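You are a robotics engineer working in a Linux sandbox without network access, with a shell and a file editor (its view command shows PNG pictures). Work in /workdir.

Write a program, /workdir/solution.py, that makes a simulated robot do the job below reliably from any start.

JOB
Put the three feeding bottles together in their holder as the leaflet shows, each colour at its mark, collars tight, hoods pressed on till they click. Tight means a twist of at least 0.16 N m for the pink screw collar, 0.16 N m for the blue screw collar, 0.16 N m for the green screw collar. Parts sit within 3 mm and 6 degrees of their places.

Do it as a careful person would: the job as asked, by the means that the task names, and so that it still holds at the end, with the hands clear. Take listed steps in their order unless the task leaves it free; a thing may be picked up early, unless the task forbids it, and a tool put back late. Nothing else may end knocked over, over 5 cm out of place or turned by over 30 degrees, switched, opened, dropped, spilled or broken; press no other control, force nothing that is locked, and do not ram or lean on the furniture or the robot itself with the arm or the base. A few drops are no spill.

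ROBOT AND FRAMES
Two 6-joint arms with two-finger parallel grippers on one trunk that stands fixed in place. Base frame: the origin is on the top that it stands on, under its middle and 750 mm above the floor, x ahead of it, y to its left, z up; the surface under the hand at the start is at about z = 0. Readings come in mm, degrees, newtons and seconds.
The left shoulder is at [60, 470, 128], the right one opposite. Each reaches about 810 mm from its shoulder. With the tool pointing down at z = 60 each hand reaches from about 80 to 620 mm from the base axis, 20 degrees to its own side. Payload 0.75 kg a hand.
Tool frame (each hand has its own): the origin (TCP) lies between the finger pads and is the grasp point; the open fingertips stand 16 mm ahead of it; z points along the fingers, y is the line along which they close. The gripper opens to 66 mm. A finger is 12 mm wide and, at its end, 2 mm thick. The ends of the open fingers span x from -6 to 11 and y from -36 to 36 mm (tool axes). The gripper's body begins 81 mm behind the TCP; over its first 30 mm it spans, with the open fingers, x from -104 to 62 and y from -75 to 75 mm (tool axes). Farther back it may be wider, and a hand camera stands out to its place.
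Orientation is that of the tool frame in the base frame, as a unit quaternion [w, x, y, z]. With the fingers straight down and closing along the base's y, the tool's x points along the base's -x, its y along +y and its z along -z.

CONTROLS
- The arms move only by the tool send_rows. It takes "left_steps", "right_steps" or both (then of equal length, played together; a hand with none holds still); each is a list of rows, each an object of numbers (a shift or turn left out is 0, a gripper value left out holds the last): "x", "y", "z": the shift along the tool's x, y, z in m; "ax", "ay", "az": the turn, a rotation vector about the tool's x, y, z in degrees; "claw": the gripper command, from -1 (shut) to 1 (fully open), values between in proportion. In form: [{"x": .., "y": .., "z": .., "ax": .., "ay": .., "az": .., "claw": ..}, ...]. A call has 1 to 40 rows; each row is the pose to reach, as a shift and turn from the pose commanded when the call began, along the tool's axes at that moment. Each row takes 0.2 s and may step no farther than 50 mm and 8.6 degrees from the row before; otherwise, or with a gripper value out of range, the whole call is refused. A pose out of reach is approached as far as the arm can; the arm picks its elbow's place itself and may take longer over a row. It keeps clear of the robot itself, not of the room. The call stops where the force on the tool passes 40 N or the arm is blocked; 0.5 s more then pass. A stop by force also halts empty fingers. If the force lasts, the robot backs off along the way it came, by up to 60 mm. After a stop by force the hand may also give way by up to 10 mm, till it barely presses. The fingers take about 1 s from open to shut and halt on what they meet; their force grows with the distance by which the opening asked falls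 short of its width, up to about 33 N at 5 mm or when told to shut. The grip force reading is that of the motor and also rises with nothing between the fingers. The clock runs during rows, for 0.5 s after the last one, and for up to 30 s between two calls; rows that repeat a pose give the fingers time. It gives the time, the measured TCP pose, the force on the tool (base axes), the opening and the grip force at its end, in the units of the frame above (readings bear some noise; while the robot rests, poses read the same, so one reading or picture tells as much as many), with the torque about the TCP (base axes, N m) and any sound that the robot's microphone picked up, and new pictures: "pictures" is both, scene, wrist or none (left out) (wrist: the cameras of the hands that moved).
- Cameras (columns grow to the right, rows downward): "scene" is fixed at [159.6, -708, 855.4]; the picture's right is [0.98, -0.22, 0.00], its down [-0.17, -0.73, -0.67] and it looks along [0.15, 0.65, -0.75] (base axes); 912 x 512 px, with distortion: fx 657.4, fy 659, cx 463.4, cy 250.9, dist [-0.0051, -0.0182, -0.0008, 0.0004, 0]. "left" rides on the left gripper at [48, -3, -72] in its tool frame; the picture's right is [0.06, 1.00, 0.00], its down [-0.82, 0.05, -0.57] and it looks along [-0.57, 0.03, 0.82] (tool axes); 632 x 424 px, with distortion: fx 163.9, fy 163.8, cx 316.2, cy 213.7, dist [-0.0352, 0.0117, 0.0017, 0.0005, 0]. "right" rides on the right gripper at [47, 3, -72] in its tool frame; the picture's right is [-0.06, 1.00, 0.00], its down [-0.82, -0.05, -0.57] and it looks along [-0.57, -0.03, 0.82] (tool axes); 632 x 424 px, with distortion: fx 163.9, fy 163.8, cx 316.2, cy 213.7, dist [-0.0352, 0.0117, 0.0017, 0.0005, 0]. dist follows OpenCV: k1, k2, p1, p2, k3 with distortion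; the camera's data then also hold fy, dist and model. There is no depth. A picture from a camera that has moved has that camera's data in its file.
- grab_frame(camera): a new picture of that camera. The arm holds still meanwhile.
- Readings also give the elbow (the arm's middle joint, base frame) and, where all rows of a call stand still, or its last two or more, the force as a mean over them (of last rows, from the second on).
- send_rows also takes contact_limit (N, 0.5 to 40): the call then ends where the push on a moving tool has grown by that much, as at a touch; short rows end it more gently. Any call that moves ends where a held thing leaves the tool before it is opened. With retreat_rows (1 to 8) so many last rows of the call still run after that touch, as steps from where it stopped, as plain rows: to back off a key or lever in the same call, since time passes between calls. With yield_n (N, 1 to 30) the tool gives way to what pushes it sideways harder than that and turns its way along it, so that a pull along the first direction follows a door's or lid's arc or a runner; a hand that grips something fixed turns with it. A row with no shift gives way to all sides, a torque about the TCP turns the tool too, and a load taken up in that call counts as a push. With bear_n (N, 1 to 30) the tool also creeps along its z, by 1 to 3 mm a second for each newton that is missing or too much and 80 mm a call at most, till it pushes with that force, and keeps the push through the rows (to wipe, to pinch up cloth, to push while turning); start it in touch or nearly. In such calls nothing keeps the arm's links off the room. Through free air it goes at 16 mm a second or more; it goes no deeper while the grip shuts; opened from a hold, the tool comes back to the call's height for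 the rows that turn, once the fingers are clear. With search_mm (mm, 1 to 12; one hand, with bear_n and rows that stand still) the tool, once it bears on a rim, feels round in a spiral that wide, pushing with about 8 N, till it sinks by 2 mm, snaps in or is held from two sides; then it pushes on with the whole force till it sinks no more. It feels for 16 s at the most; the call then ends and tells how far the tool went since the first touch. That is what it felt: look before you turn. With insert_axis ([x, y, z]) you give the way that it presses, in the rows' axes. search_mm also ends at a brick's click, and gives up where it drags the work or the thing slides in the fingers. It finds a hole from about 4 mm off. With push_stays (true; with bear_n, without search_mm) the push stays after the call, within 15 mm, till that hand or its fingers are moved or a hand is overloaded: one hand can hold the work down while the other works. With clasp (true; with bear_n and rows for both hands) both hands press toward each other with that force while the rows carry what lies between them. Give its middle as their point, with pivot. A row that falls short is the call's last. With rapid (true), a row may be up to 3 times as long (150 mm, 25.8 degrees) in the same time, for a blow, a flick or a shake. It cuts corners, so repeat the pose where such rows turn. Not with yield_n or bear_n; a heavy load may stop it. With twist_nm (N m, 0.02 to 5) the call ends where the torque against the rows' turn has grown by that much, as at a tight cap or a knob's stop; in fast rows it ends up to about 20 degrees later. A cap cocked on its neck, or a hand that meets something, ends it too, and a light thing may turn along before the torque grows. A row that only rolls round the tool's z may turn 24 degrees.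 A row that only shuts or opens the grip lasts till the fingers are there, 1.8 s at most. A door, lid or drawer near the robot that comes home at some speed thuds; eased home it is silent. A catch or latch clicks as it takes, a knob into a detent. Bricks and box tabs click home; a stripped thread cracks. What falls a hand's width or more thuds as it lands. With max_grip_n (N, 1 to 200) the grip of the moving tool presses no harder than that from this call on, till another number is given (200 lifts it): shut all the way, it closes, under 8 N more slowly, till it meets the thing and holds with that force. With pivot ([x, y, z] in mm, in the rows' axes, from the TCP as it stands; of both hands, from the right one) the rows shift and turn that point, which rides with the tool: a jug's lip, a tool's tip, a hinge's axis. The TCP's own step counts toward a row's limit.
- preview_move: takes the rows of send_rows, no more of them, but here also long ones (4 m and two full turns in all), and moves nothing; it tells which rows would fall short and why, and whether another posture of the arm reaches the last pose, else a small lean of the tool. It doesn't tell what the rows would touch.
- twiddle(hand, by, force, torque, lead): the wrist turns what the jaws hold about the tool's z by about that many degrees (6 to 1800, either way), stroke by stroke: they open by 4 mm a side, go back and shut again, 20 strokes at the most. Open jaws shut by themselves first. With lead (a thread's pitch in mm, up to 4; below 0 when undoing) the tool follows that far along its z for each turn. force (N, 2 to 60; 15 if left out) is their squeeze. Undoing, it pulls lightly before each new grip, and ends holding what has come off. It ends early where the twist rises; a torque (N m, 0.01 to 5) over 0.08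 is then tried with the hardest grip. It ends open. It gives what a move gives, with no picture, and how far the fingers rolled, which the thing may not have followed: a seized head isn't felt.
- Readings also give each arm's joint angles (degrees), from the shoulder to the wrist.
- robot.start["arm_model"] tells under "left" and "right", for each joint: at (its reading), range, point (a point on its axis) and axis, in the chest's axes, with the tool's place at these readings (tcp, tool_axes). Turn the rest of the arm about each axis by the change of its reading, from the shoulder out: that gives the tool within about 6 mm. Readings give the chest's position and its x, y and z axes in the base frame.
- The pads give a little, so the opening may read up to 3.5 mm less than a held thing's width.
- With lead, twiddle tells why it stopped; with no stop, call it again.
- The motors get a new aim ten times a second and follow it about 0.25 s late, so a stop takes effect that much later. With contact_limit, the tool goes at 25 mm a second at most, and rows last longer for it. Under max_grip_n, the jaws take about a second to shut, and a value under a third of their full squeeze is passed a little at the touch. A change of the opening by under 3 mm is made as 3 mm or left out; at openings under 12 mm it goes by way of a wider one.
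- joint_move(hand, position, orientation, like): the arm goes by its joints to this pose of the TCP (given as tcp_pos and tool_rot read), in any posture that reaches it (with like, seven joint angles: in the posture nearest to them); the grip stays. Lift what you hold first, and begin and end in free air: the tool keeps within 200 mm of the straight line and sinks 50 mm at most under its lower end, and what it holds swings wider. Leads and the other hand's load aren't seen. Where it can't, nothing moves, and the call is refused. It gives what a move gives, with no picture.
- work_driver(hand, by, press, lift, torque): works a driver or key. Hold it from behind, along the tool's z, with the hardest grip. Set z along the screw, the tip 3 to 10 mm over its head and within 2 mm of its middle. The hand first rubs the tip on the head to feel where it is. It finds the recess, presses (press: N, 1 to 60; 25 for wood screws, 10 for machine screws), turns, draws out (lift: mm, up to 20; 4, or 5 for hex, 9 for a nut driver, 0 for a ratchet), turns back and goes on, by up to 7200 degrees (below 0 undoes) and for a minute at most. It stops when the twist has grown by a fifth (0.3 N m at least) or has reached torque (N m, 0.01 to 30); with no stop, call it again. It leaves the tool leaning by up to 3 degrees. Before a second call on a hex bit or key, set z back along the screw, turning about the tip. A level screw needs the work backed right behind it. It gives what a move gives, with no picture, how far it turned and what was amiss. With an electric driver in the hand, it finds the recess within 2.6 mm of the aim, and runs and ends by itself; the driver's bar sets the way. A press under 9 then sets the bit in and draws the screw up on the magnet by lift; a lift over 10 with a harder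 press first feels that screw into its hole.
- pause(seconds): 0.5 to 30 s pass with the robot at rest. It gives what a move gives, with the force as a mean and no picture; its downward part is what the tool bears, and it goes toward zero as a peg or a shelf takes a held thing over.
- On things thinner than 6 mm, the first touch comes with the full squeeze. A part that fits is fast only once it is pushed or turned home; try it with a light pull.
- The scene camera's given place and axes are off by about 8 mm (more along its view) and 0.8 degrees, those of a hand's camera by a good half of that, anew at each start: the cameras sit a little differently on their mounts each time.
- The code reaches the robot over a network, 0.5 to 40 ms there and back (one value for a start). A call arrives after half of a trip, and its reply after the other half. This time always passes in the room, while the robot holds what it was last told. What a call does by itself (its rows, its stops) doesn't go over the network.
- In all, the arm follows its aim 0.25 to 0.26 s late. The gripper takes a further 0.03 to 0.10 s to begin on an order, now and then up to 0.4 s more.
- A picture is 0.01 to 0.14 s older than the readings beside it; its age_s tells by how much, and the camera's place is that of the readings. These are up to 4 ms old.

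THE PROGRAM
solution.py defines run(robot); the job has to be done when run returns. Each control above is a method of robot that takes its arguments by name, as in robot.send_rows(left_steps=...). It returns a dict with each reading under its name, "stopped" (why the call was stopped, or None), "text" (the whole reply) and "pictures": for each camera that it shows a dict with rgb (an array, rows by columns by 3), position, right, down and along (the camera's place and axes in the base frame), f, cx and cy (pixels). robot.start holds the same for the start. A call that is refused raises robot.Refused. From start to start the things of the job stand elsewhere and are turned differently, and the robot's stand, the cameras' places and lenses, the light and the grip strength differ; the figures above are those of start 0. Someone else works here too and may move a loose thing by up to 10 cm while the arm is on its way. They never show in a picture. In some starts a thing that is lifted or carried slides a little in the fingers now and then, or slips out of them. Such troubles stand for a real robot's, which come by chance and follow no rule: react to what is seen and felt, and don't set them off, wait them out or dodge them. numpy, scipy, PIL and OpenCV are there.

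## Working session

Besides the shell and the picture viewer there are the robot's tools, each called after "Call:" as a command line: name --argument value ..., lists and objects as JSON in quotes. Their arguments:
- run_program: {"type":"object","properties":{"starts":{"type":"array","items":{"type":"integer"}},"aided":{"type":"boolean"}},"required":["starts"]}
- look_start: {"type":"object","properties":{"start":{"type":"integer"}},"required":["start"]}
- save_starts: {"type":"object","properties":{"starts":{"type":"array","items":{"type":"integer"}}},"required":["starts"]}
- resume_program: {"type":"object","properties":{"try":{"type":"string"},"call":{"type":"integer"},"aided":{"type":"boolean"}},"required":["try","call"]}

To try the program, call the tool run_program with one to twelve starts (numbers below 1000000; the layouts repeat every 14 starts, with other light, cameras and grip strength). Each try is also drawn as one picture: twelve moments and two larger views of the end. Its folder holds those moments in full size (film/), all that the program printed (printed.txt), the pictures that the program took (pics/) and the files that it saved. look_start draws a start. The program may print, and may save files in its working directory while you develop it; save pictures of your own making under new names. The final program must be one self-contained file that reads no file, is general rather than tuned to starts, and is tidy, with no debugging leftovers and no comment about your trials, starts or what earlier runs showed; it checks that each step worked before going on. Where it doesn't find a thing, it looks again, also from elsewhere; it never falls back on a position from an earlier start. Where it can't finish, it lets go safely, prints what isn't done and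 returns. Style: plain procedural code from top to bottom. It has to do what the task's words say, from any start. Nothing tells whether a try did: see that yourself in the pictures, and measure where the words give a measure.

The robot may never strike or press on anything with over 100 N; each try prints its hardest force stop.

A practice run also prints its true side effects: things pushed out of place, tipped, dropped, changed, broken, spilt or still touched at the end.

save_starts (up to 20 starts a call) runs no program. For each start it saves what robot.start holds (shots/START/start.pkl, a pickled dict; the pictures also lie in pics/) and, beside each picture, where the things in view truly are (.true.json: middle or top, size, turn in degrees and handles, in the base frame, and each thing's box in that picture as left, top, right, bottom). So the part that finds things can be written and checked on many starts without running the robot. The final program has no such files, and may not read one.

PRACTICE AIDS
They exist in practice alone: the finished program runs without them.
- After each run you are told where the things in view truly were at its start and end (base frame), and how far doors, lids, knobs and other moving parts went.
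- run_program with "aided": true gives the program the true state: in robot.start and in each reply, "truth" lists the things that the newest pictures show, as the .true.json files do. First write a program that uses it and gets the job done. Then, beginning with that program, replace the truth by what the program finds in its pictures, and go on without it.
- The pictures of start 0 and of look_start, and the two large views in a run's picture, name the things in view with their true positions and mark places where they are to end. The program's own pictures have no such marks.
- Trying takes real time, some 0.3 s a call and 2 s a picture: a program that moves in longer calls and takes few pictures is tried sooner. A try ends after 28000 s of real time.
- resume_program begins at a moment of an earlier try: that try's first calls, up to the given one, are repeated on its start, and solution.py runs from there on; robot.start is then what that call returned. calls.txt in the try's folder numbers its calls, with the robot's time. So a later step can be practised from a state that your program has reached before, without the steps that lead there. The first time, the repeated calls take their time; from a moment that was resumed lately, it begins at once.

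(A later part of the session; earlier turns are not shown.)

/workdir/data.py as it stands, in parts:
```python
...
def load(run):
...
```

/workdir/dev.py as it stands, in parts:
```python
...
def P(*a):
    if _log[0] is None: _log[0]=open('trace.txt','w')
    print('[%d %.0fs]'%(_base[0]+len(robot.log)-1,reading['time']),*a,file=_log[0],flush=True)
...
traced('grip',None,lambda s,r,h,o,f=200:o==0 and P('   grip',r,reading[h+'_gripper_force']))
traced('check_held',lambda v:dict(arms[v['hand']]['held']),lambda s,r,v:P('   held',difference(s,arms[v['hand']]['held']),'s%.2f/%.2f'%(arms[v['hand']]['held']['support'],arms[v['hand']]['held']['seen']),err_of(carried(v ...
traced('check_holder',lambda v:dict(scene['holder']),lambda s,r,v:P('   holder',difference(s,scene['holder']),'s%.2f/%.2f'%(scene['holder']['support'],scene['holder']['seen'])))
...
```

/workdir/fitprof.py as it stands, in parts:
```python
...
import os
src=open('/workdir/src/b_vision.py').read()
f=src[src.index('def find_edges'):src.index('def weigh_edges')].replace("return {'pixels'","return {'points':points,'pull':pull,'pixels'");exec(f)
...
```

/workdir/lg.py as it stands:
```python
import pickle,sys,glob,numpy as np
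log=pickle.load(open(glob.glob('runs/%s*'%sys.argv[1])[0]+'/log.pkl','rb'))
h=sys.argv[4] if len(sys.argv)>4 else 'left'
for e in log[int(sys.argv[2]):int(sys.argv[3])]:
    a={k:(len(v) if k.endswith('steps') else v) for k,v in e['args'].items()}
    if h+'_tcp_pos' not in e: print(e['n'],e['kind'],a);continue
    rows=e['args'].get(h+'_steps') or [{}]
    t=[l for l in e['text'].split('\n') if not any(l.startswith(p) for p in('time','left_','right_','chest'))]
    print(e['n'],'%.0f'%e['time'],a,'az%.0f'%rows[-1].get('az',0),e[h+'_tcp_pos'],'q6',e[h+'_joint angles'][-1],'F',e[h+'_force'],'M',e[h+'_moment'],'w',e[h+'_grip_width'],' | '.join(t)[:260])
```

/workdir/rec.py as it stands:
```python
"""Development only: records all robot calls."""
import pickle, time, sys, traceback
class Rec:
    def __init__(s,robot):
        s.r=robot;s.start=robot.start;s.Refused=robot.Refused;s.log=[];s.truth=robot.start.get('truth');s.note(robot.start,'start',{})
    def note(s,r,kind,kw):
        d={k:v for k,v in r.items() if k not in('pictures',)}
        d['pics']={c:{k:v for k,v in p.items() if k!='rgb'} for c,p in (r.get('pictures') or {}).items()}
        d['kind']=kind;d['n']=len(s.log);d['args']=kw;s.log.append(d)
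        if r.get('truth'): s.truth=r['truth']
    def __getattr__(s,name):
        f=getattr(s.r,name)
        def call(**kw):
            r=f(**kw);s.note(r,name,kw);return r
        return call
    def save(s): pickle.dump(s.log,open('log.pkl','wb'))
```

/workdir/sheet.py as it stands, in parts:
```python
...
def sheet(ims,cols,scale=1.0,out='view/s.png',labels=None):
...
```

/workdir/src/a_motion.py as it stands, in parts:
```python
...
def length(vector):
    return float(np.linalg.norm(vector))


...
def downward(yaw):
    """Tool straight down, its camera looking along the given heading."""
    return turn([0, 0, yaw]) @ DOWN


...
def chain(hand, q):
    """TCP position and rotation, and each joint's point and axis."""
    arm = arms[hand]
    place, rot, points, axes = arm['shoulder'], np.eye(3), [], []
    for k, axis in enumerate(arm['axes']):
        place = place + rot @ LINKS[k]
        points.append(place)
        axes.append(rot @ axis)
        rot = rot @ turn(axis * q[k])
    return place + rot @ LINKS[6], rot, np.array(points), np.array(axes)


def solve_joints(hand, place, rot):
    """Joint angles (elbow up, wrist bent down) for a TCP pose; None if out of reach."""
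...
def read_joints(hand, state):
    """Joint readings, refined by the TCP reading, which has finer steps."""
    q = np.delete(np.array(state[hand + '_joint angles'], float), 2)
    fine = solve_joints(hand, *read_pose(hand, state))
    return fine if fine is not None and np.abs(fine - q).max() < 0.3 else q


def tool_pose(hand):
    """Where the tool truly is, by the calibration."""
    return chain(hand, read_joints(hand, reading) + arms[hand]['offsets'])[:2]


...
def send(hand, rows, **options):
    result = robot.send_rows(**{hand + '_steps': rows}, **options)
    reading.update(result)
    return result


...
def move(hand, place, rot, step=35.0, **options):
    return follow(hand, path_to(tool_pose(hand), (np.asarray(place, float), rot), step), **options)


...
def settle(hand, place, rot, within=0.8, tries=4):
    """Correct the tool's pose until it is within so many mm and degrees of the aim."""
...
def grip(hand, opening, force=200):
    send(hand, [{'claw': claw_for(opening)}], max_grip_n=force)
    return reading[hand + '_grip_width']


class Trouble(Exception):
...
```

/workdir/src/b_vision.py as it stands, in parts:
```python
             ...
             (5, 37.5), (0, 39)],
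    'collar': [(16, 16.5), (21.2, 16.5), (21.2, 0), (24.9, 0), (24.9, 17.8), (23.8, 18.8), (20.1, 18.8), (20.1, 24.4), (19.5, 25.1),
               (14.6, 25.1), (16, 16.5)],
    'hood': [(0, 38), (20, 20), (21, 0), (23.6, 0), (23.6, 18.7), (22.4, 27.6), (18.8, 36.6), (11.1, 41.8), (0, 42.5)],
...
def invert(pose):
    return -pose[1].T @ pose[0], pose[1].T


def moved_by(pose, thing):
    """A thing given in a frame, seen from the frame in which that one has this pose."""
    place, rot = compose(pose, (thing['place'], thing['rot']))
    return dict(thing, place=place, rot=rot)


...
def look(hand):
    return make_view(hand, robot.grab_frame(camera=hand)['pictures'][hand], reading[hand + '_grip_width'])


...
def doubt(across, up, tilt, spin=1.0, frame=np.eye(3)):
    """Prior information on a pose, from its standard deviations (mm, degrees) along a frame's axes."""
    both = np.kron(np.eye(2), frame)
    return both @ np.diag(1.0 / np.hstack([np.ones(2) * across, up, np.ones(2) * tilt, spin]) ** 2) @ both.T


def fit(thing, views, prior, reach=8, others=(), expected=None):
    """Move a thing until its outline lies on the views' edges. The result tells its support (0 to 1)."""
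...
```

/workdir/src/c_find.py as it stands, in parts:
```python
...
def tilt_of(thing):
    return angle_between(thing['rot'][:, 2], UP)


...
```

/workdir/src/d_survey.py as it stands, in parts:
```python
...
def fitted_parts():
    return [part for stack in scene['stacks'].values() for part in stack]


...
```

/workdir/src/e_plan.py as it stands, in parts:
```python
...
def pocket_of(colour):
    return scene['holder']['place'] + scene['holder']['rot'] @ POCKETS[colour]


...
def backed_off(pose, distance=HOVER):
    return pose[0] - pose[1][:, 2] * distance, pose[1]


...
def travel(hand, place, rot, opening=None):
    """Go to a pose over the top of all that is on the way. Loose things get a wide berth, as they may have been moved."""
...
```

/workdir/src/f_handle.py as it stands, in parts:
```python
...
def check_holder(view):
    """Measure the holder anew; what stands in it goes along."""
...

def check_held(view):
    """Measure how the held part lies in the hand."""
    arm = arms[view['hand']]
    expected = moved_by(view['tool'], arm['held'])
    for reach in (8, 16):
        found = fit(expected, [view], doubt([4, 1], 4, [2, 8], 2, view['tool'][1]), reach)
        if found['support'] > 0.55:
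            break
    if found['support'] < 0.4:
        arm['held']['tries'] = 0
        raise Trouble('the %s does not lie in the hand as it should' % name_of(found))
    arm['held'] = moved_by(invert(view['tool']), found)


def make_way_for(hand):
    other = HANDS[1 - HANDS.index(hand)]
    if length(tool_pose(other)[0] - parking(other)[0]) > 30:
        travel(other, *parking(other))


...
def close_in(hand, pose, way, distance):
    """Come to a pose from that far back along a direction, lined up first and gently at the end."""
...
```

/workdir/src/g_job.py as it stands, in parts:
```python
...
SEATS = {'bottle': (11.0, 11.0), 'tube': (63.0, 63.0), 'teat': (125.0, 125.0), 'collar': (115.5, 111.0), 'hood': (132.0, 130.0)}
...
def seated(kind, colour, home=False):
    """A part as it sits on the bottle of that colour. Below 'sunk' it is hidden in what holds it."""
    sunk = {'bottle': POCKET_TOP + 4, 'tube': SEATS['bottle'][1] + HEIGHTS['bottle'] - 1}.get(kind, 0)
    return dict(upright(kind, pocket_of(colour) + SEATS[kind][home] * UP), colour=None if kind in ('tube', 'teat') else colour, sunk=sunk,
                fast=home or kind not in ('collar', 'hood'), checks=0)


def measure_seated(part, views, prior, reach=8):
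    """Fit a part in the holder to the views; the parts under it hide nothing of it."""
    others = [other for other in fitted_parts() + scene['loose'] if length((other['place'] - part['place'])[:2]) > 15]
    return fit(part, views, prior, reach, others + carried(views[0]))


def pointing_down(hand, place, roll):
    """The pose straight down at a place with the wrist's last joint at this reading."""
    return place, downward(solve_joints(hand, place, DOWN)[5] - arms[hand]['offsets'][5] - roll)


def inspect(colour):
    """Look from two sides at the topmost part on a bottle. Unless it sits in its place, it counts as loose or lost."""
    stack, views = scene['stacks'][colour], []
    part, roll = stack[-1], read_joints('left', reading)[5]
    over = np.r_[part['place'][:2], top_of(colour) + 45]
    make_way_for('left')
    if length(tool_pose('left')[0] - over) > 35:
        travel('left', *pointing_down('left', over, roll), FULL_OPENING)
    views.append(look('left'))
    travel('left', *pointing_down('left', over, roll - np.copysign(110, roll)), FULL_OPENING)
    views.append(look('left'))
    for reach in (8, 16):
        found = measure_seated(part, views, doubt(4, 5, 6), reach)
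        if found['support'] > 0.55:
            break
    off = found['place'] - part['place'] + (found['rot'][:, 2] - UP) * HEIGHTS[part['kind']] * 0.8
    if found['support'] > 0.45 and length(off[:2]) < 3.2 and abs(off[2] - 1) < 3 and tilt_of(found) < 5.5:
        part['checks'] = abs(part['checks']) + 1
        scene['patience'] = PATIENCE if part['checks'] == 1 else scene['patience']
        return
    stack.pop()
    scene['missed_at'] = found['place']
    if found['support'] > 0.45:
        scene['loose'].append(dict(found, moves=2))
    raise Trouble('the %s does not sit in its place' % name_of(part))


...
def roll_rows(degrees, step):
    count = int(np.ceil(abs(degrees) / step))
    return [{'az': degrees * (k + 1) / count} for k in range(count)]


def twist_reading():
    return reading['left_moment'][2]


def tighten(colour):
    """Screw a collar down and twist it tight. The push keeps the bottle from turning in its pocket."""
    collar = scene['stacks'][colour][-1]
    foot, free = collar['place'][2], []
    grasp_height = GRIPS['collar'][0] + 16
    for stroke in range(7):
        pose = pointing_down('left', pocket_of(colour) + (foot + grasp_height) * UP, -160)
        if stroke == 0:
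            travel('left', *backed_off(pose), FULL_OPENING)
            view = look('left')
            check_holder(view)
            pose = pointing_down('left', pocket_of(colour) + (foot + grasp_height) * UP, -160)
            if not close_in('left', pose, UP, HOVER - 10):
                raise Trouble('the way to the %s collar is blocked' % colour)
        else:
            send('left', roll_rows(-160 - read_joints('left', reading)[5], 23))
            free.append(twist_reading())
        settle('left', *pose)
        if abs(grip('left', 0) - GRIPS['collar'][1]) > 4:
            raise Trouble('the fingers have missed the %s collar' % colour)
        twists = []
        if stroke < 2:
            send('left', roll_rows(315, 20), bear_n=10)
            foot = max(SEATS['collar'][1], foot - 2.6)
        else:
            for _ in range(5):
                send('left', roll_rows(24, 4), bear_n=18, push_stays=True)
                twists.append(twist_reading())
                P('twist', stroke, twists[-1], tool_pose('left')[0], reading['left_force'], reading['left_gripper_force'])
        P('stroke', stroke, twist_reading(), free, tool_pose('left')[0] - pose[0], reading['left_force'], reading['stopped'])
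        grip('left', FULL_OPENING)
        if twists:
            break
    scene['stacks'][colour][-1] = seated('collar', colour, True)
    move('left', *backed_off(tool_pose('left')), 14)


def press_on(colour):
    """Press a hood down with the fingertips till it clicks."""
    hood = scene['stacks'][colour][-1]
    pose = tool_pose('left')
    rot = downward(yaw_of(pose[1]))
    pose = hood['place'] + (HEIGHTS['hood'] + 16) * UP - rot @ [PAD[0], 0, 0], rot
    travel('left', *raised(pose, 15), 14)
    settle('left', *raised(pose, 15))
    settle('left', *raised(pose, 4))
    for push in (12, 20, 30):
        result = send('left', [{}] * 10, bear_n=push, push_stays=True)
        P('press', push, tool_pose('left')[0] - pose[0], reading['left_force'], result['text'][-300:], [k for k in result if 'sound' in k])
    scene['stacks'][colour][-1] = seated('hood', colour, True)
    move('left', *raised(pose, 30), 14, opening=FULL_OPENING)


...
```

```bash
cd /workdir && python3 - <<'EOF'
s=open('src/f_handle.py').read()
old=s[s.index("def check_held"):s.index("def make_way_for")]
new='''def check_held(view):
    """Measure how the held part, which the fingers may have squashed, lies in the hand. Tells whether it was made out."""
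    arm = arms[view['hand']]
    squash = np.array([1, min(1, (view['opening'] + 1.2) / arm['held']['width']), 1])
    expected = dict(moved_by(view['tool'], arm['held']), squash=squash)
    for reach in (8, 16):
        found = fit(expected, [view], doubt([4, 1], 4, [2, 8], 2, view['tool'][1]), reach)
        if found['support'] > 0.55:
            break
    if found['support'] < 0.4:
        arm['held']['tries'] = 0
        return False
    arm['held'] = dict(moved_by(invert(view['tool']), found), squash=1.0)
    return True


'''
s=s.replace(old,new)
open('src/f_handle.py','w').write(s)

s=open('src/b_vision.py').read()
s=s.replace("""(21.2, 0), (24.9, 0), (24.9, 17.8), (23.8, 18.8), (20.1, 18.8), (20.1, 24.4), (19.5, 25.1),
               (14.6, 25.1), (16, 16.5)]""","""(21.2, 0), (25.1, 0), (25.1, 17.8), (24, 18.8), (20.3, 18.8), (20.3, 24.4), (19.7, 25.1),
               (14.8, 25.1), (16, 16.5)]""")
open('src/b_vision.py','w').write(s)

s=open('src/g_job.py').read()
s=s.replace("""    return place, downward(solve_joints(hand, place, DOWN)[5] - arms[hand]['offsets'][5] - roll)""",
"""    arm = arms[hand]
    return place, downward(arm['axes'][5, 2] * (solve_joints(hand, place, DOWN)[5] - arm['offsets'][5] - roll))""")
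s=s.replace('''    """Fit a part in the holder to the views; the parts under it hide nothing of it."""
    others = [other for other in fitted_parts() + scene['loose'] if length((other['place'] - part['place'])[:2]) > 15]''',
'''    """Fit a part in the holder to the views. Of the parts under it, only the teat in a collar hides any of it."""
    others = [other for other in fitted_parts() + scene['loose']
              if length((other['place'] - part['place'])[:2]) > 15 or (other['kind'], part['kind']) == ('teat', 'collar')]''')
s=s.replace("""    if found['support'] > 0.45 and length(off[:2]) < 3.2 and abs(off[2] - 1) < 3 and tilt_of(found) < 5.5:""",
"""    if found['support'] > 0.45 and length(off[:2]) < 3.5 and abs(off[2] - 1.5) < 4 and tilt_of(found) < 6:""")
s=s.replace("""    check_held(view)
    check_holder(view)
    target = seated""","""    if not check_held(view):
        raise Trouble('the %s does not lie in the hand as it should' % kind)
    check_holder(view)
    target = seated""")
old=s[s.index("def twist_reading"):s.index("def press_on")]
new='''def tighten(colour):
    """Screw a collar down and twist it tight. The push keeps the bottle from turning in its pocket."""
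    def grasp():
        return pointing_down('left', pocket_of(colour) + (foot + GRIPS['collar'][0] + 16) * UP, 160)

    foot = SEATS['collar'][0]
    travel('left', *backed_off(grasp()), FULL_OPENING)
    check_holder(look('left'))
    if not close_in('left', grasp(), UP, HOVER - 10):
        raise Trouble('the way to the %s collar is blocked' % colour)
    for stroke in range(4):
        settle('left', *grasp(), within=1.0)
        if abs(grip('left', 0) - GRIPS['collar'][1]) > 4:
            raise Trouble('the fingers have missed the %s collar' % colour)
        for k in range(1 if stroke == 0 else 4):
            r = send('left', roll_rows(315, 20) if stroke == 0 else roll_rows(80, 8), bear_n=10 if stroke == 0 else 18, twist_nm=0.22, push_stays=True)
            P('twist', stroke, reading['left_moment'], tool_pose('left')[0] - grasp()[0], reading['left_force'], reading['left_gripper_force'], read_joints('left', reading)[5], r['stopped'])
            if r['stopped']:
                break
        send('left', [{}], bear_n=2)
        P('eased', reading['left_moment'], tool_pose('left')[0] - grasp()[0], reading['left_force'])
        grip('left', FULL_OPENING)
        P('open', reading['left_moment'], tool_pose('left')[0] - grasp()[0], reading['left_force'])
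        if r['stopped']:
            break
        foot = max(SEATS['collar'][1], foot - 2.6)
        send('left', roll_rows(read_joints('left', reading)[5] - 160, 23))
        P('back', reading['left_moment'], tool_pose('left')[0] - grasp()[0], reading['left_force'])
    scene['stacks'][colour][-1] = seated('collar', colour, True)
    move('left', *backed_off(tool_pose('left')), 14)


'''
s=s.replace(old,new)
open('src/g_job.py','w').write(s)
s=open('dev.py').read()
s=s.replace("""'s%.2f/%.2f'%(arms[v['hand']]['held']['support'],arms[v['hand']]['held']['seen']),""","""'s%.2f/%.2f'%(arms[v['hand']]['held']['support'],arms[v['hand']]['held']['seen']) if r else 'NOT SEEN',""")
open('dev.py','w').write(s)
EOF
echo /workdir/runs/016_start6/state_317.pkl > resume.txt; sed -n 316,321p runs/016_start6/calls.txt | cut -c1-150
```

```text
316 529.4 s send_rows
317 529.4 s grab_frame
318 533.3 s send_rows
319 533.3 s grab_frame
320 534.5 s send_rows
321 537.1 s send_rows
```

Call:
resume_program --try "016_start6" --call 317 --aided true

```text
start 6: the program ran to its end; ended at 1479 s after 477 calls; force stops 0; side effects: none; picture: runs/017_start6/film.png
truly, at the start (base frame, mm): bottle holder middle [268.0, 167.0, 17.0], turned -91.0 degrees; pink feeding bottle middle [370.0, 445.0, 64.0], turned -90.0 degrees; air vent tube middle [213.0, 444.0, 45.0], turned -15.0 degrees; rubber teat middle [242.0, -13.0, 28.0], turned 48.0 degrees; blue feeding bottle middle [370.0, 370.0, 64.0], turned -90.0 degrees; air vent tube middle [279.0, 459.0, 45.0], turned -75.0 degrees; rubber teat middle [217.0, -105.0, 28.0], turned -98.0 degrees; green feeding bottle middle [372.0, 535.0, 64.0], turned 128.0 degrees; air vent tube middle [181.0, 539.0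, 37.0], turned -58.0 degrees; rubber teat middle [188.0, -162.0, 28.0], turned -109.0 degrees; pink screw collar middle [289.0, -190.0, 21.0], turned -98.0 degrees; pink teat hood middle [388.0, -128.0, 29.0], turned -98.0 degrees; blue screw collar middle [309.0, -41.0, 21.0], turned -98.0 degrees; blue teat hood middle [378.0, -202.0, 29.0], turned -98.0 degrees; green screw collar middle [299.0, -116.0, 21.0], turned -98.0 degrees; green teat hood middle [398.0, -53.0, 29.0], turned -98.0 degrees
truly, at the end (base frame, mm): bottle holder middle [268.0, 166.0, 17.0], turned -91.0 degrees; pink feeding bottle middle [276.0, 248.0, 67.0], turned 88.0 degrees; rubber teat middle [276.0, 248.0, 145.0], turned -93.0 degrees; blue feeding bottle middle [271.0, 173.0, 70.0], turned 63.0 degrees; green feeding bottle middle [274.0, 84.0, 67.0], turned -68.0 degrees; rubber teat middle [274.0, 85.0, 145.0], turned 69.0 degrees; pink screw collar middle [276.0, 248.0, 124.0], turned -104.0 degrees; pink teat hood middle [388.0, -128.0, 29.0], turned -98.0 degrees; blue screw collar middle [268.0, 182.0, 126.0], turned -60.0 degrees; blue teat hood middle [266.0, 186.0, 153.0], turned -91.0 degrees; green screw collar middle [274.0, 84.0, 124.0], turned -89.0 degrees; green teat hood middle [398.0, -54.0, 29.0], turned -98.0 degrees; teat drying board middle [304.0, -117.0, 4.0], turned -98.0 degrees; lantern base middle [426.0, 176.0, 20.0], turned -88.0 degrees; bottle drying board middle [310.0, 445.0, 23.0], turned -90.0 degrees; chayote middle [280.0, -500.0, 34.0], turned -130.0 degrees
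the blue hood does not sit in its place
not to be found: blue hood
not to be found: blue hood
sim 1478 real 1161 cpu 23 calls 478 mem 120
```

```bash
cd /workdir; grep -v "settle\|ease " runs/017_start6/trace.txt | cut -c1-330 | head -120
```

```text
[317 529s] TIGHTEN blue
[319 534s]    holder [ 0.1  0.9  0.  -0.   0.  -0.1] s0.86/0.42
[324 543s]    grip 49.1 27.9
[325 546s] twist 0 [0.03, 0.16, 0.01] [ 0.6 -1.4 -4.3] [-1.1, 2.2, 11.4] 27.5 -154.4175012234439 None
[326 547s] eased [-0.19, -0.06, 0.05] [ 0.6 -1.4 -4.3] [-1.9, 2.5, 8.3]
[327 549s] open [-0.03, 0.0, 0.02] [ 0.6 -1.4 -4.1] [0.4, 0.2, 0.5]
[328 553s] back [0.02, 0.04, 0.03] [ 0.1  0.1 -5.9] [-1.4, 0.1, 1.6]
[332 558s]    grip 49.8 27.9
[333 560s] twist 1 [0.15, 0.1, 0.04] [ 1.5 -1.3 -2.4] [-0.9, 2.3, 17.5] 27.8 80.82680474226484 None
[334 563s] twist 1 [-0.01, 0.24, 0.09] [ 1.8 -3.1 -3.8] [-1.1, 0.9, 20.7] 27.2 1.0574224439353017 None
[335 565s] twist 1 [0.03, 0.15, 0.25] [ 0.6 -1.9 -5.5] [-5.2, 4.5, 17.9] 27.4 -77.95853565592934 None
[336 568s] twist 1 [0.17, 0.06, 0.21] [ 2.4 -2.2 -6.8] [-1.3, 0.9, 23.0] 25.7 -157.73664197303717 None
[337 569s] eased [-0.21, -0.19, 0.05] [ 1.7 -1.1 -6.9] [-1.3, 1.3, 8.3]
[338 571s] open [0.0, 0.04, 0.02] [ 1.6 -1.  -6.7] [0.2, -1.0, 0.7]
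[339 574s] back [0.09, 0.06, 0.02] [  0.2   1.6 -11.8] [0.5, 0.2, 2.0]
[344 580s]    grip 49.9 27.9
[345 583s] twist 2 [-0.12, 0.05, -0.07] [ 0.5 -1.7  0.6] [0.2, 1.2, 4.0] 28.0 129.28644752982052 stopped in row 5 (left hand): the torque grew by the amount asked; the commanded pose is now the measured one
[346 583s] eased [0.01, 0.11, -0.01] [ 0.5 -1.7  0.7] [0.0, -1.1, 2.1]
[347 584s] open [0.09, 0.09, 0.04] [ 0.5 -1.7  0.6] [1.4, -1.4, 0.6]
[352 591s]    seated blue collar 2 [ 1.1 -0.7  3.6 -0.2 -0.2  0. ] s0.80/0.81 TRUE [275, 166, 124] t0 y-60
[352 591s] TAKE right green collar [ 303.1 -113.9   21.4] t0.4 s0.81/1.00 a0 h0.4 tries0 TRUE [299, -116, 21] t0 y-98
[356 597s]    look [ 1.1 -0.  -1.   0.4 -1.1  0. ] green collar [ 304.2 -113.9   20.3] t0.8 s0.73/1.00 ERR [ 5.2  2.1 -0.7] t1/0
[364 609s]    grip 49.4 16.2
[366 611s]    held [-1.4 -0.1 -1.7  0.4 -2.2  0. ] s0.81/0.86 ERR [ 4.7  2.5 -1.1] t2/0 w49.4
[366 611s] ASIDE right
[370 616s]    held [-0.1  0.   0.2 -0.3 -0.1 -0. ] s0.77/0.86 ERR [ 5.   2.6 -0.7] t0/2 w49.4
[382 631s]    look [-0.  -0.5 -2.   0.4 -0.7 -0. ] green collar [220.  -26.4  20.2] t0.6 s0.82/1.00 ERR [ 5.   1.6 -0.8] t1/0
[382 631s] TAKE left green collar [220.  -26.4  20.2] t0.6 s0.82/1.00 a0 h0.4 tries2 TRUE [215, -28, 21] t0 y-114
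[387 640s]    look [-1.4 -2.   1.6 -1.8  0.1 -0. ] green collar [218.6 -28.4  21.9] t1.4 s0.81/1.00 ERR [ 3.6 -0.4  0.9] t1/0
[395 652s]    grip 49.6 16.1
[397 654s]    held [-0.6  0.1 -2.7  0.4 -1.   0. ] s0.81/0.86 ERR [3.7 0.1 1.6] t1/0 w49.6
[397 654s] SET green
[400 658s]    held [ 0.1  0.  -0.1  0.1  0.1  0. ] s0.80/0.86 ERR [3.  0.2 1. ] t0/1 w49.6
[400 658s]    holder [-0.4 -0.8  0.  -0.  -0.   0.1] s0.89/0.33
[400 658s]    seated teat 1 [ 1.1  0.2  0.1  0.1 -0.2  0. ] s0.79/0.74 
[411 675s]    seated green collar 2 [ 1.4  0.2  3.5 -0.2 -0.1  0. ] s0.81/0.86 TRUE [274, 84, 128] t0 y-143
[411 675s] TIGHTEN green
[413 678s]    holder [ 0.8  0.7  0.  -0.  -0.  -0. ] s0.77/0.41
[418 686s]    grip 48.3 28.2
[419 690s] twist 0 [0.25, 0.2, 0.02] [-0.1 -1.1 -3.9] [-1.3, -0.1, 11.8] 28.2 -154.09077135623338 None
[420 691s] eased [-0.01, 0.01, 0.05] [-0.1 -1.1 -3.9] [-0.6, 0.7, 9.3]
[421 693s] open [-0.13, -0.04, 0.01] [ 0.1 -0.9 -3.6] [0.5, 2.3, -0.3]
[422 697s] back [0.07, 0.09, 0.02] [ 0.2  0.9 -5.4] [-1.4, 2.2, -0.2]
[425 701s]    grip 49.9 27.8
[426 703s] twist 1 [0.28, 0.27, 0.08] [ 1.  -1.2 -0.4] [-2.3, 1.2, 19.2] 28.1 80.52477082343131 None
[427 706s] twist 1 [-0.13, 0.15, 0.06] [ 1.1 -2.8 -1.8] [-2.3, 1.7, 17.3] 27.7 0.48046435057829845 None
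[428 708s] twist 1 [0.3, 0.31, 0.28] [-0.  -1.7 -3.9] [-2.7, 2.1, 21.9] 27.5 -78.41460137080556 None
[429 711s] twist 1 [-0.05, 0.04, 0.17] [ 1.2 -2.1 -4.6] [-3.1, 4.6, 16.4] 28.2 -158.52384373816392 None
[430 712s] eased [-0.25, -0.03, 0.08] [ 0.5 -0.9 -4.8] [-2.5, 4.1, 11.7]
[431 713s] open [-0.11, -0.05, 0.02] [ 0.6 -0.8 -4.5] [-0.6, 1.5, -1.2]
[432 717s] back [0.0, -0.05, -0.01] [  0.5   0.5 -12.8] [-1.7, 2.0, 0.9]
[434 719s]    grip 49.0 28.2
[435 721s] twist 2 [-0.19, 0.04, 0.02] [-2.3 -6.6  1.1] [-1.8, 1.5, 1.2] 27.8 126.92665814554225 stopped in row 6 (left hand): the torque grew by the amount asked; the commanded pose is now the measured one
[436 722s] eased [-0.09, 0.08, -0.03] [-2.3 -6.6  1.2] [-0.5, 0.5, -0.1]
[437 723s] open [-0.07, 0.02, 0.02] [-2.1 -6.5  1.2] [0.3, 0.0, 0.0]
[442 730s]    seated green collar 2 [ 0.1 -0.6  2.8 -0.2 -1.3  0. ] s0.80/0.78 TRUE [274, 85, 124] t0 y-89
[442 730s] TAKE right pink collar [ 294.1 -188.    21.7] t1.4 s0.79/1.00 a0 h0.4 tries0 TRUE [289, -191, 21] t0 y-98
[446 736s]    look [ 0.4 -0.8 -0.9  1.3 -0.4  0. ] pink collar [ 294.5 -188.8   20.8] t1.4 s0.73/1.00 ERR [ 5.5  2.2 -0.2] t1/0
[457 750s]    grip 50.1 18.5
[459 752s]    held [-0.  -0.1  0.3  0.7 -1.8  0. ] s0.79/0.88 ERR [5.2 1.8 0.2] t2/0 w50.1
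[459 752s] ASIDE right
[463 758s]    held [ 0.1  0.2 -0.3 -0.7 -0.3 -0. ] s0.74/0.88 ERR [ 5.4  2.4 -0.2] t1/2 w50.1
[471 768s]    look [-0.4 -0.8 -0.3 -0.2 -0.6 -0. ] pink collar [219.4 -27.6  20.6] t0.5 s0.80/1.00 ERR [ 5.4  1.4 -0.4] t0/0
[471 768s] TAKE left pink collar [219.4 -27.6  20.6] t0.5 s0.80/1.00 a0 h0.4 tries2 TRUE [214, -29, 21] t0 y-111
[476 777s]    look [-1.  -1.7  1.7 -1.1  0.3 -0. ] pink collar [218.4 -29.3  22.2] t1.2 s0.84/1.00 ERR [ 4.4 -0.3  1.2] t1/0
[486 791s]    grip 49.9 16.6
[488 793s]    held [-0.7  0.  -2.6  0.2 -1.2  0. ] s0.83/0.86 ERR [ 4.3 -1.   1.1] t1/0 w49.9
[488 793s] SET pink
[491 798s]    held [ 0.2  0.  -0.3 -0.2  0.2 -0. ] s0.80/0.86 ERR [2.1 0.7 0.8] t0/1 w49.9
[491 798s]    holder [ 0.1 -0.7  0.   0.  -0.   0.1] s0.83/0.27
[491 798s]    seated teat 1 [ 0.4 -2.8 -0.1 -0.1 -0.1  0. ] s0.60/0.69 
[502 815s]    seated pink collar 2 [0.1 0.1 3.2 0.2 0.1 0. ] s0.83/0.84 TRUE [275, 248, 128] t0 y-152
[502 815s] TIGHTEN pink
[504 818s]    holder [-0.3  0.4  0.   0.  -0.  -0.1] s0.89/0.26
[508 825s]    grip 49.0 28.5
[509 828s] twist 0 [0.18, 0.24, 0.07] [ 0.4 -1.  -4.3] [-0.4, 0.5, 14.8] 27.6 -154.2473218238717 None
[510 829s] eased [-0.21, -0.14, 0.01] [ 0.4 -0.9 -4.3] [-0.1, -0.5, 9.4]
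[511 831s] open [0.16, 0.1, -0.06] [ 0.4 -1.  -4.2] [1.2, -1.9, 1.3]
[512 834s] back [0.08, 0.03, -0.02] [-1.   0.1 -3.7] [-0.5, 0.6, 1.5]
[516 839s]    grip 49.8 28.0
[517 842s] twist 1 [0.24, 0.42, 0.05] [ 1.2 -0.7 -2.2] [-1.9, 3.2, 21.1] 28.2 80.25190410881459 None
[518 844s] twist 1 [0.09, 0.27, 0.05] [ 1.8 -2.1 -3.3] [-3.1, 2.7, 22.0] 27.9 0.6021450794787808 None
[519 847s] twist 1 [0.25, 0.33, 0.23] [ 1.  -1.8 -5.6] [-3.0, 3.0, 21.4] 27.5 -78.6122823762556 None
[520 849s] twist 1 [-0.14, -0.01, 0.18] [ 1.9 -1.7 -7.7] [-2.7, 2.4, 17.0] 25.3 -158.43932010585863 None
[521 850s] eased [-0.43, -0.11, 0.08] [ 0.7 -1.3 -7.9] [-1.9, 1.1, 10.3]
[522 852s] open [0.13, 0.08, 0.04] [ 0.8 -1.4 -7.8] [1.8, -0.8, 1.7]
[523 856s] back [0.13, 0.04, 0.01] [ -0.5   0.2 -10.6] [1.2, -2.0, 2.2]
[526 859s]    grip 49.3 28.4
[527 862s] twist 2 [0.08, 0.07, -0.04] [ 1.3 -1.6 -0.6] [0.1, -0.4, 4.7] 27.8 116.10039649498509 stopped in row 7 (left hand): the torque grew by the amount asked; the commanded pose is now the measured one
[528 863s] eased [0.09, 0.04, -0.03] [ 1.3 -1.6 -0.5] [0.7, -0.5, 2.8]
[529 864s] open [0.14, 0.09, -0.01] [ 1.4 -1.6 -0.6] [1.2, -0.8, 0.4]
[533 870s]    seated pink collar 2 [ 0.6 -1.1  3.3  0.1 -0.4  0. ] s0.82/0.80 TRUE [276, 248, 124] t0 y-104
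[533 870s] TAKE right blue hood [ 382.7 -198.9   28.9] t1.2 s0.88/1.00 a0 h0.5 tries0 TRUE [378, -203, 29] t0 y-98
[537 876s]    look [ 0.5 -1.6  0.1 -0.3  0.5 -0. ] blue hood [ 383.2 -200.5   28.9] t0.9 s0.84/1.00 ERR [ 5.2  2.5 -0.1] t1/0
[542 884s]    grip 47.7 10.8
[544 886s]    held [ 0.3 -0.1 -1.1  0.2 -0.6  0. ] s0.85/0.73 ERR [ 4.7  1.4 -0.4] t1/0 w47.7
[544 886s] ASIDE right
[548 892s]    held [ 0.7  0.4 -0.8 -0.3 -1.9 -0. ] s0.82/0.73 ERR [ 4.3  1.1 -0.1] t2/1 w47.7
[559 906s]    look [ 0.3  0.6 -1.5 -0.6  1.4  0. ] blue hood [221.5 -26.3  28.7] t1.4 s0.79/1.00 ERR [ 4.5  2.7 -0.3] t1/0
[559 906s] TAKE left blue hood [221.5 -26.3  28.7] t1.4 s0.79/1.00 a0 h0.4 tries2 TRUE [217, -29, 29] t0 y-59
[564 915s]    look [-0.6 -2.4  1.1  0.  -1.   0. ] blue hood [220.9 -28.7  29.8] t0.4 s0.83/1.00 ERR [3.9 0.3 0.8] t0/0
[571 926s]    grip 47.0 10.6
[573 928s]    held [ 0.3  0.  -3.1  0.3 -1.4  0. ] s0.88/0.69 ERR [3.9 0.7 1.2] t2/1 w47.0
[573 928s] SET blue
[576 933s]    held [ 0.5 -0.1 -0.5 -0.3 -1.4 -0. ] s0.85/0.68 ERR [2.5 1.6 0.8] t1/1 w47.0
[576 933s]    holder [-0.  -0.4  0.   0.  -0.   0. ] s0.89/0.29
[576 933s]    seated blue collar 1 [ 1.1 -0.4  1.3 -0.   0.3  0. ] s0.82/0.55 
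[585 946s]    seated blue hood 2 [ 1.4 -0.3  0.2  3.4  1.   0. ] s0.80/1.00 TRUE [275, 166, 153] t0 y-90
[585 946s] PRESS blue
[593 957s] press 12 [ 4.  -3.  -1.9] [-1.2, 1.1, 13.5] er_force: 0.1
right_joint angles: [44.3, -13.1, 0.0, 101.8, -1.6, 92.5, 13.5]
right_elbow: [52.8, -477.1, 433.8]
left joints allow a turn about the tool's z of: [250.0, -90.0]
chest position: [0.0, -0.1, 127.8]
chest axes: [[1.0, 0.0, 0.0001], [0.0, 1.0, 0.0001], [-0.0001, -0.0001, 1.0]]
heard: snap []
[594 960s] press 20 [ 4.4 -3.6 -1.7] [-0.5, -0.7, 23.3] 
right_gripper_force: 0.0
right_joint angles: [44.3, -13.1, 0.0, 101.8, -1.6, 92.5, 13.5]
right_elbow: [52.8, -477.1, 433.8]
```

```bash
cd /workdir && grep -A32 "PRESS blue" runs/017_start6/trace.txt | grep -v "^right\|^chest\|^left joints" | cut -c1-200; python3 lg.py 017_start6 258 284 | sed 's/left joints allow.*z of: [^|]*//' | cut -c1-220
```

```text
[585 946s] PRESS blue
[592 954s]    settle 4 [ 1.1  0.5 -0.4] [-0.   0.1  0. ]
[593 957s] press 12 [ 4.  -3.  -1.9] [-1.2, 1.1, 13.5] er_force: 0.1
heard: snap []
[594 960s] press 20 [ 4.4 -3.6 -1.7] [-0.5, -0.7, 23.3] 
[595 962s] press 30 [ 5.7 -5.4 -1.3] [0.6, 0.4, 33.7] 
[600 969s]    seated blue hood 2 [-2.1  2.7 -6.6  0.3 -0.3  0. ] s0.09/1.00 TRUE [266, 186, 153] t10 y-91
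[600 969s]    seated blue hood 2 [ -7.2  15.8  -8.2 -16.7   3.1   0. ] s0.37/1.00 TRUE [266, 186, 153] t10 y-91
[600 969s] TROUBLE the blue hood does not sit in its place
[602 971s] SEARCH [('hood', 'blue')] [267.5 176.4 122.7]
[694 1216s] TROUBLE not to be found: blue hood
[696 1218s] SEARCH [('hood', 'blue')] [267.5 176.4 122.7]
[790 1470s] TROUBLE not to be found: blue hood
258 933 {'left_steps': 10} az33 [279.5, 137.3, 208.0] q6 -29.7 F [4.9, -6.0, 2.4] M [0.12, 0.04, 0.04] w 47.0 
259 grab_frame {'camera': 'left'}
260 934 {'left_steps': 3} az1 [276.9, 162.5, 191.8] q6 -31.6 F [3.2, -6.3, 1.5] M [0.12, 0.1, -0.02] w 47.0 
261 937 {'left_steps': 9, 'contact_limit': 9} az0 [277.2, 164.4, 157.0] q6 -31.7 F [-0.8, -0.6, 2.6] M [0.05, 0.13, 0.0] w 47.0 
262 938 {'left_steps': 3} az0 [277.8, 162.0, 156.0] q6 -31.7 F [-3.0, 3.7, -1.0] M [-0.07, -0.04, -0.01] w 47.0 
263 940 {'left_steps': 4, 'contact_limit': 9} az-0 [278.2, 161.1, 149.6] q6 -31.7 F [-0.2, 0.0, 4.0] M [-0.11, 0.03, 0.01] w 47.0 | stopped in row 4 (left hand): the force on the tool changed by as much as was asked; the
264 940 {'left_steps': 1, 'max_grip_n': 200} az0 [278.2, 161.1, 149.6] q6 -31.7 F [0.2, 1.2, -0.2] M [-0.02, 0.05, -0.01] w 60.2 
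265 942 {'left_steps': 6} az-0 [279.5, 158.0, 210.5] q6 -31.9 F [0.7, -0.1, -3.3] M [-0.13, -0.07, -0.01] w 60.2 
266 grab_frame {'camera': 'left'}
267 946 {'left_steps': 17} az-112 [277.7, 166.6, 219.8] q6 78.0 F [3.2, -3.1, 0.8] M [-0.09, -0.08, 0.0] w 65.9 
268 grab_frame {'camera': 'left'}
269 948 {'left_steps': 3} az0 [278.3, 168.1, 205.1] q6 78.0 F [0.6, -0.9, 3.5] M [0.08, 0.1, 0.01] w 14.4 
270 949 {'left_steps': 3} az-0 [278.8, 166.3, 204.2] q6 77.9 F [-3.2, 5.4, -1.1] M [0.06, -0.04, 0.02] w 14.4 
271 950 {'left_steps': 3} az-0 [278.6, 166.4, 205.0] q6 78.0 F [1.0, -2.3, -1.6] M [-0.11, -0.09, 0.01] w 14.4 
272 951 {'left_steps': 3} az0 [279.6, 167.6, 196.1] q6 78.0 F [3.2, -4.9, 1.5] M [0.07, 0.05, -0.03] w 14.4 
273 952 {'left_steps': 3} az0 [277.5, 166.1, 193.0] q6 78.2 F [0.5, -1.5, 2.4] M [0.09, 0.11, 0.04] w 14.4 
274 953 {'left_steps': 3} az-0 [278.5, 168.2, 195.1] q6 78.0 F [0.9, -2.9, -1.1] M [0.13, 0.06, 0.0] w 14.4 
275 954 {'left_steps': 3} az0 [279.7, 167.4, 194.2] q6 77.7 F [-1.8, 3.6, -1.0] M [0.09, 0.02, 0.02] w 14.4 
276 957 {'left_steps': 10, 'bear_n': 12, 'push_stays': True} az0 [282.5, 163.9, 188.7] q6 77.7 F [-1.2, 1.1, 13.5] M [0.02, 0.02, 0.01] w 14.7 | heard: snap
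277 960 {'left_steps': 10, 'bear_n': 20, 'push_stays': True} az0 [282.9, 163.2, 188.9] q6 77.7 F [-0.5, -0.7, 23.3] M [0.19, 0.18, 0.04] w 14.7 
278 962 {'left_steps': 10, 'bear_n': 30, 'push_stays': True} az0 [284.1, 161.4, 189.3] q6 77.7 F [0.6, 0.4, 33.7] M [0.23, 0.28, 0.01] w 14.9 
279 964 {'left_steps': 5} az-0 [277.5, 171.3, 196.0] q6 77.8 F [-1.6, 5.7, -2.0] M [-0.12, -0.04, 0.0] w 65.9 
280 grab_frame {'camera': 'left'}
281 965 {'left_steps': 3} az-0 [278.1, 170.8, 202.0] q6 77.8 F [-1.6, 2.8, -3.0] M [-0.12, -0.09, -0.01] w 65.9 
282 969 {'left_steps': 17} az110 [275.9, 167.1, 217.8] q6 -31.8 F [0.8, -0.3, -1.6] M [0.09, 0.06, 0.0] w 65.9 
283 grab_frame {'camera': 'left'}
```

```bash
cd /workdir && ls runs/017_start6/pics | head -400 | tail -100 | tr '\n' ' '; cat sheet.py
```

```text
733_left.json 733_left.png 736_right.json 736_right.png 738_right.json 738_right.png 740_right.json 740_right.png 742_right.json 742_right.png 744_right.json 744_right.png 746_right.json 746_right.png 752_left.json 752_left.png 754_left.json 754_left.png 756_left.json 756_left.png 758_left.json 758_left.png 760_left.json 760_left.png 762_left.json 762_left.png 765_left.json 765_left.png 767_left.json 767_left.png 769_left.json 769_left.png 772_left.json 772_left.png 775_left.json 775_left.png 777_left.json 777_left.png 779_left.json 779_left.png 781_left.json 781_left.png 783_left.json 783_left.png 786_left.json 786_left.png 788_left.json 788_left.png 790_left.json 790_left.png 793_left.json 793_left.png 795_left.json 795_left.png 797_left.json 797_left.png 799_left.json 799_left.png 802_left.json 802_left.png 804_left.json 804_left.png 806_left.json 806_left.png 808_left.json 808_left.png 811_right.json 811_right.png 813_right.json 813_right.png 815_right.json 815_right.png 817_right.json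 817_right.png 819_right.json 819_right.png 821_right.json 821_right.png 824_left.json 824_left.png 826_left.json 826_left.png 829_left.json 829_left.png 831_left.json 831_left.png 833_left.json 833_left.png 836_right.json 836_right.png 838_right.json 838_right.png 840_right.json 840_right.png 842_right.json 842_right.png 844_right.json 844_right.png 846_right.json 846_right.png import cv2, numpy as np, sys
def sheet(ims,cols,scale=1.0,out='view/s.png',labels=None):
    ims=[cv2.resize(i,None,fx=scale,fy=scale,interpolation=cv2.INTER_CUBIC if scale>1 else cv2.INTER_AREA) if scale!=1 else i.copy() for i in ims]
    h=max(i.shape[0] for i in ims); w=max(i.shape[1] for i in ims)
    rows=(len(ims)+cols-1)//cols
    S=np.zeros((rows*h,cols*w,3),np.uint8)
    for k,i in enumerate(ims):
        if labels: cv2.putText(i,str(labels[k]),(3,14),cv2.FONT_HERSHEY_SIMPLEX,0.5,(0,255,255),1,cv2.LINE_AA)
        S[k//cols*h:k//cols*h+i.shape[0],k%cols*w:k%cols*w+i.shape[1]]=i
    cv2.imwrite(out,S)
if __name__=='__main__':
    import glob
    run=sys.argv[1]; cols=int(sys.argv[2]); scale=float(sys.argv[3]); crop=[int(v) for v in sys.argv[4].split(',')]
    fs=[]
    for n in sys.argv[5:]:
        fs+=sorted(glob.glob(f'runs/{run}*/pics/{int(n):03d}_*.png'))
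    ims=[cv2.imread(f) for f in fs]
    if len(crop)==4: ims=[i[crop[1]:crop[3],crop[0]:crop[2]] for i in ims]
    sheet(ims,cols,scale,labels=[f.split('/')[-1][:-4] for f in fs])
```

```bash
cd /workdir && python3 - <<'EOF'
import glob,cv2,pickle
from sheet import sheet
log=pickle.load(open('runs/017_start6/log.pkl','rb'))
ns=[e['n'] for e in log[1:] for c in e['pics'] if c=='left']
fs=sorted(glob.glob('runs/017_start6/pics/*_left.png'),key=lambda f:int(f.split('/')[-1].split('_')[0]))
fs=fs[-len(ns):];m=dict(zip(ns,fs))
sel=[259,266,268,280,283]
sheet([cv2.imread(m[n])[40:360,156:476] for n in sel],3,1.5,labels=sel)
EOF
```

```text
(no output)
```

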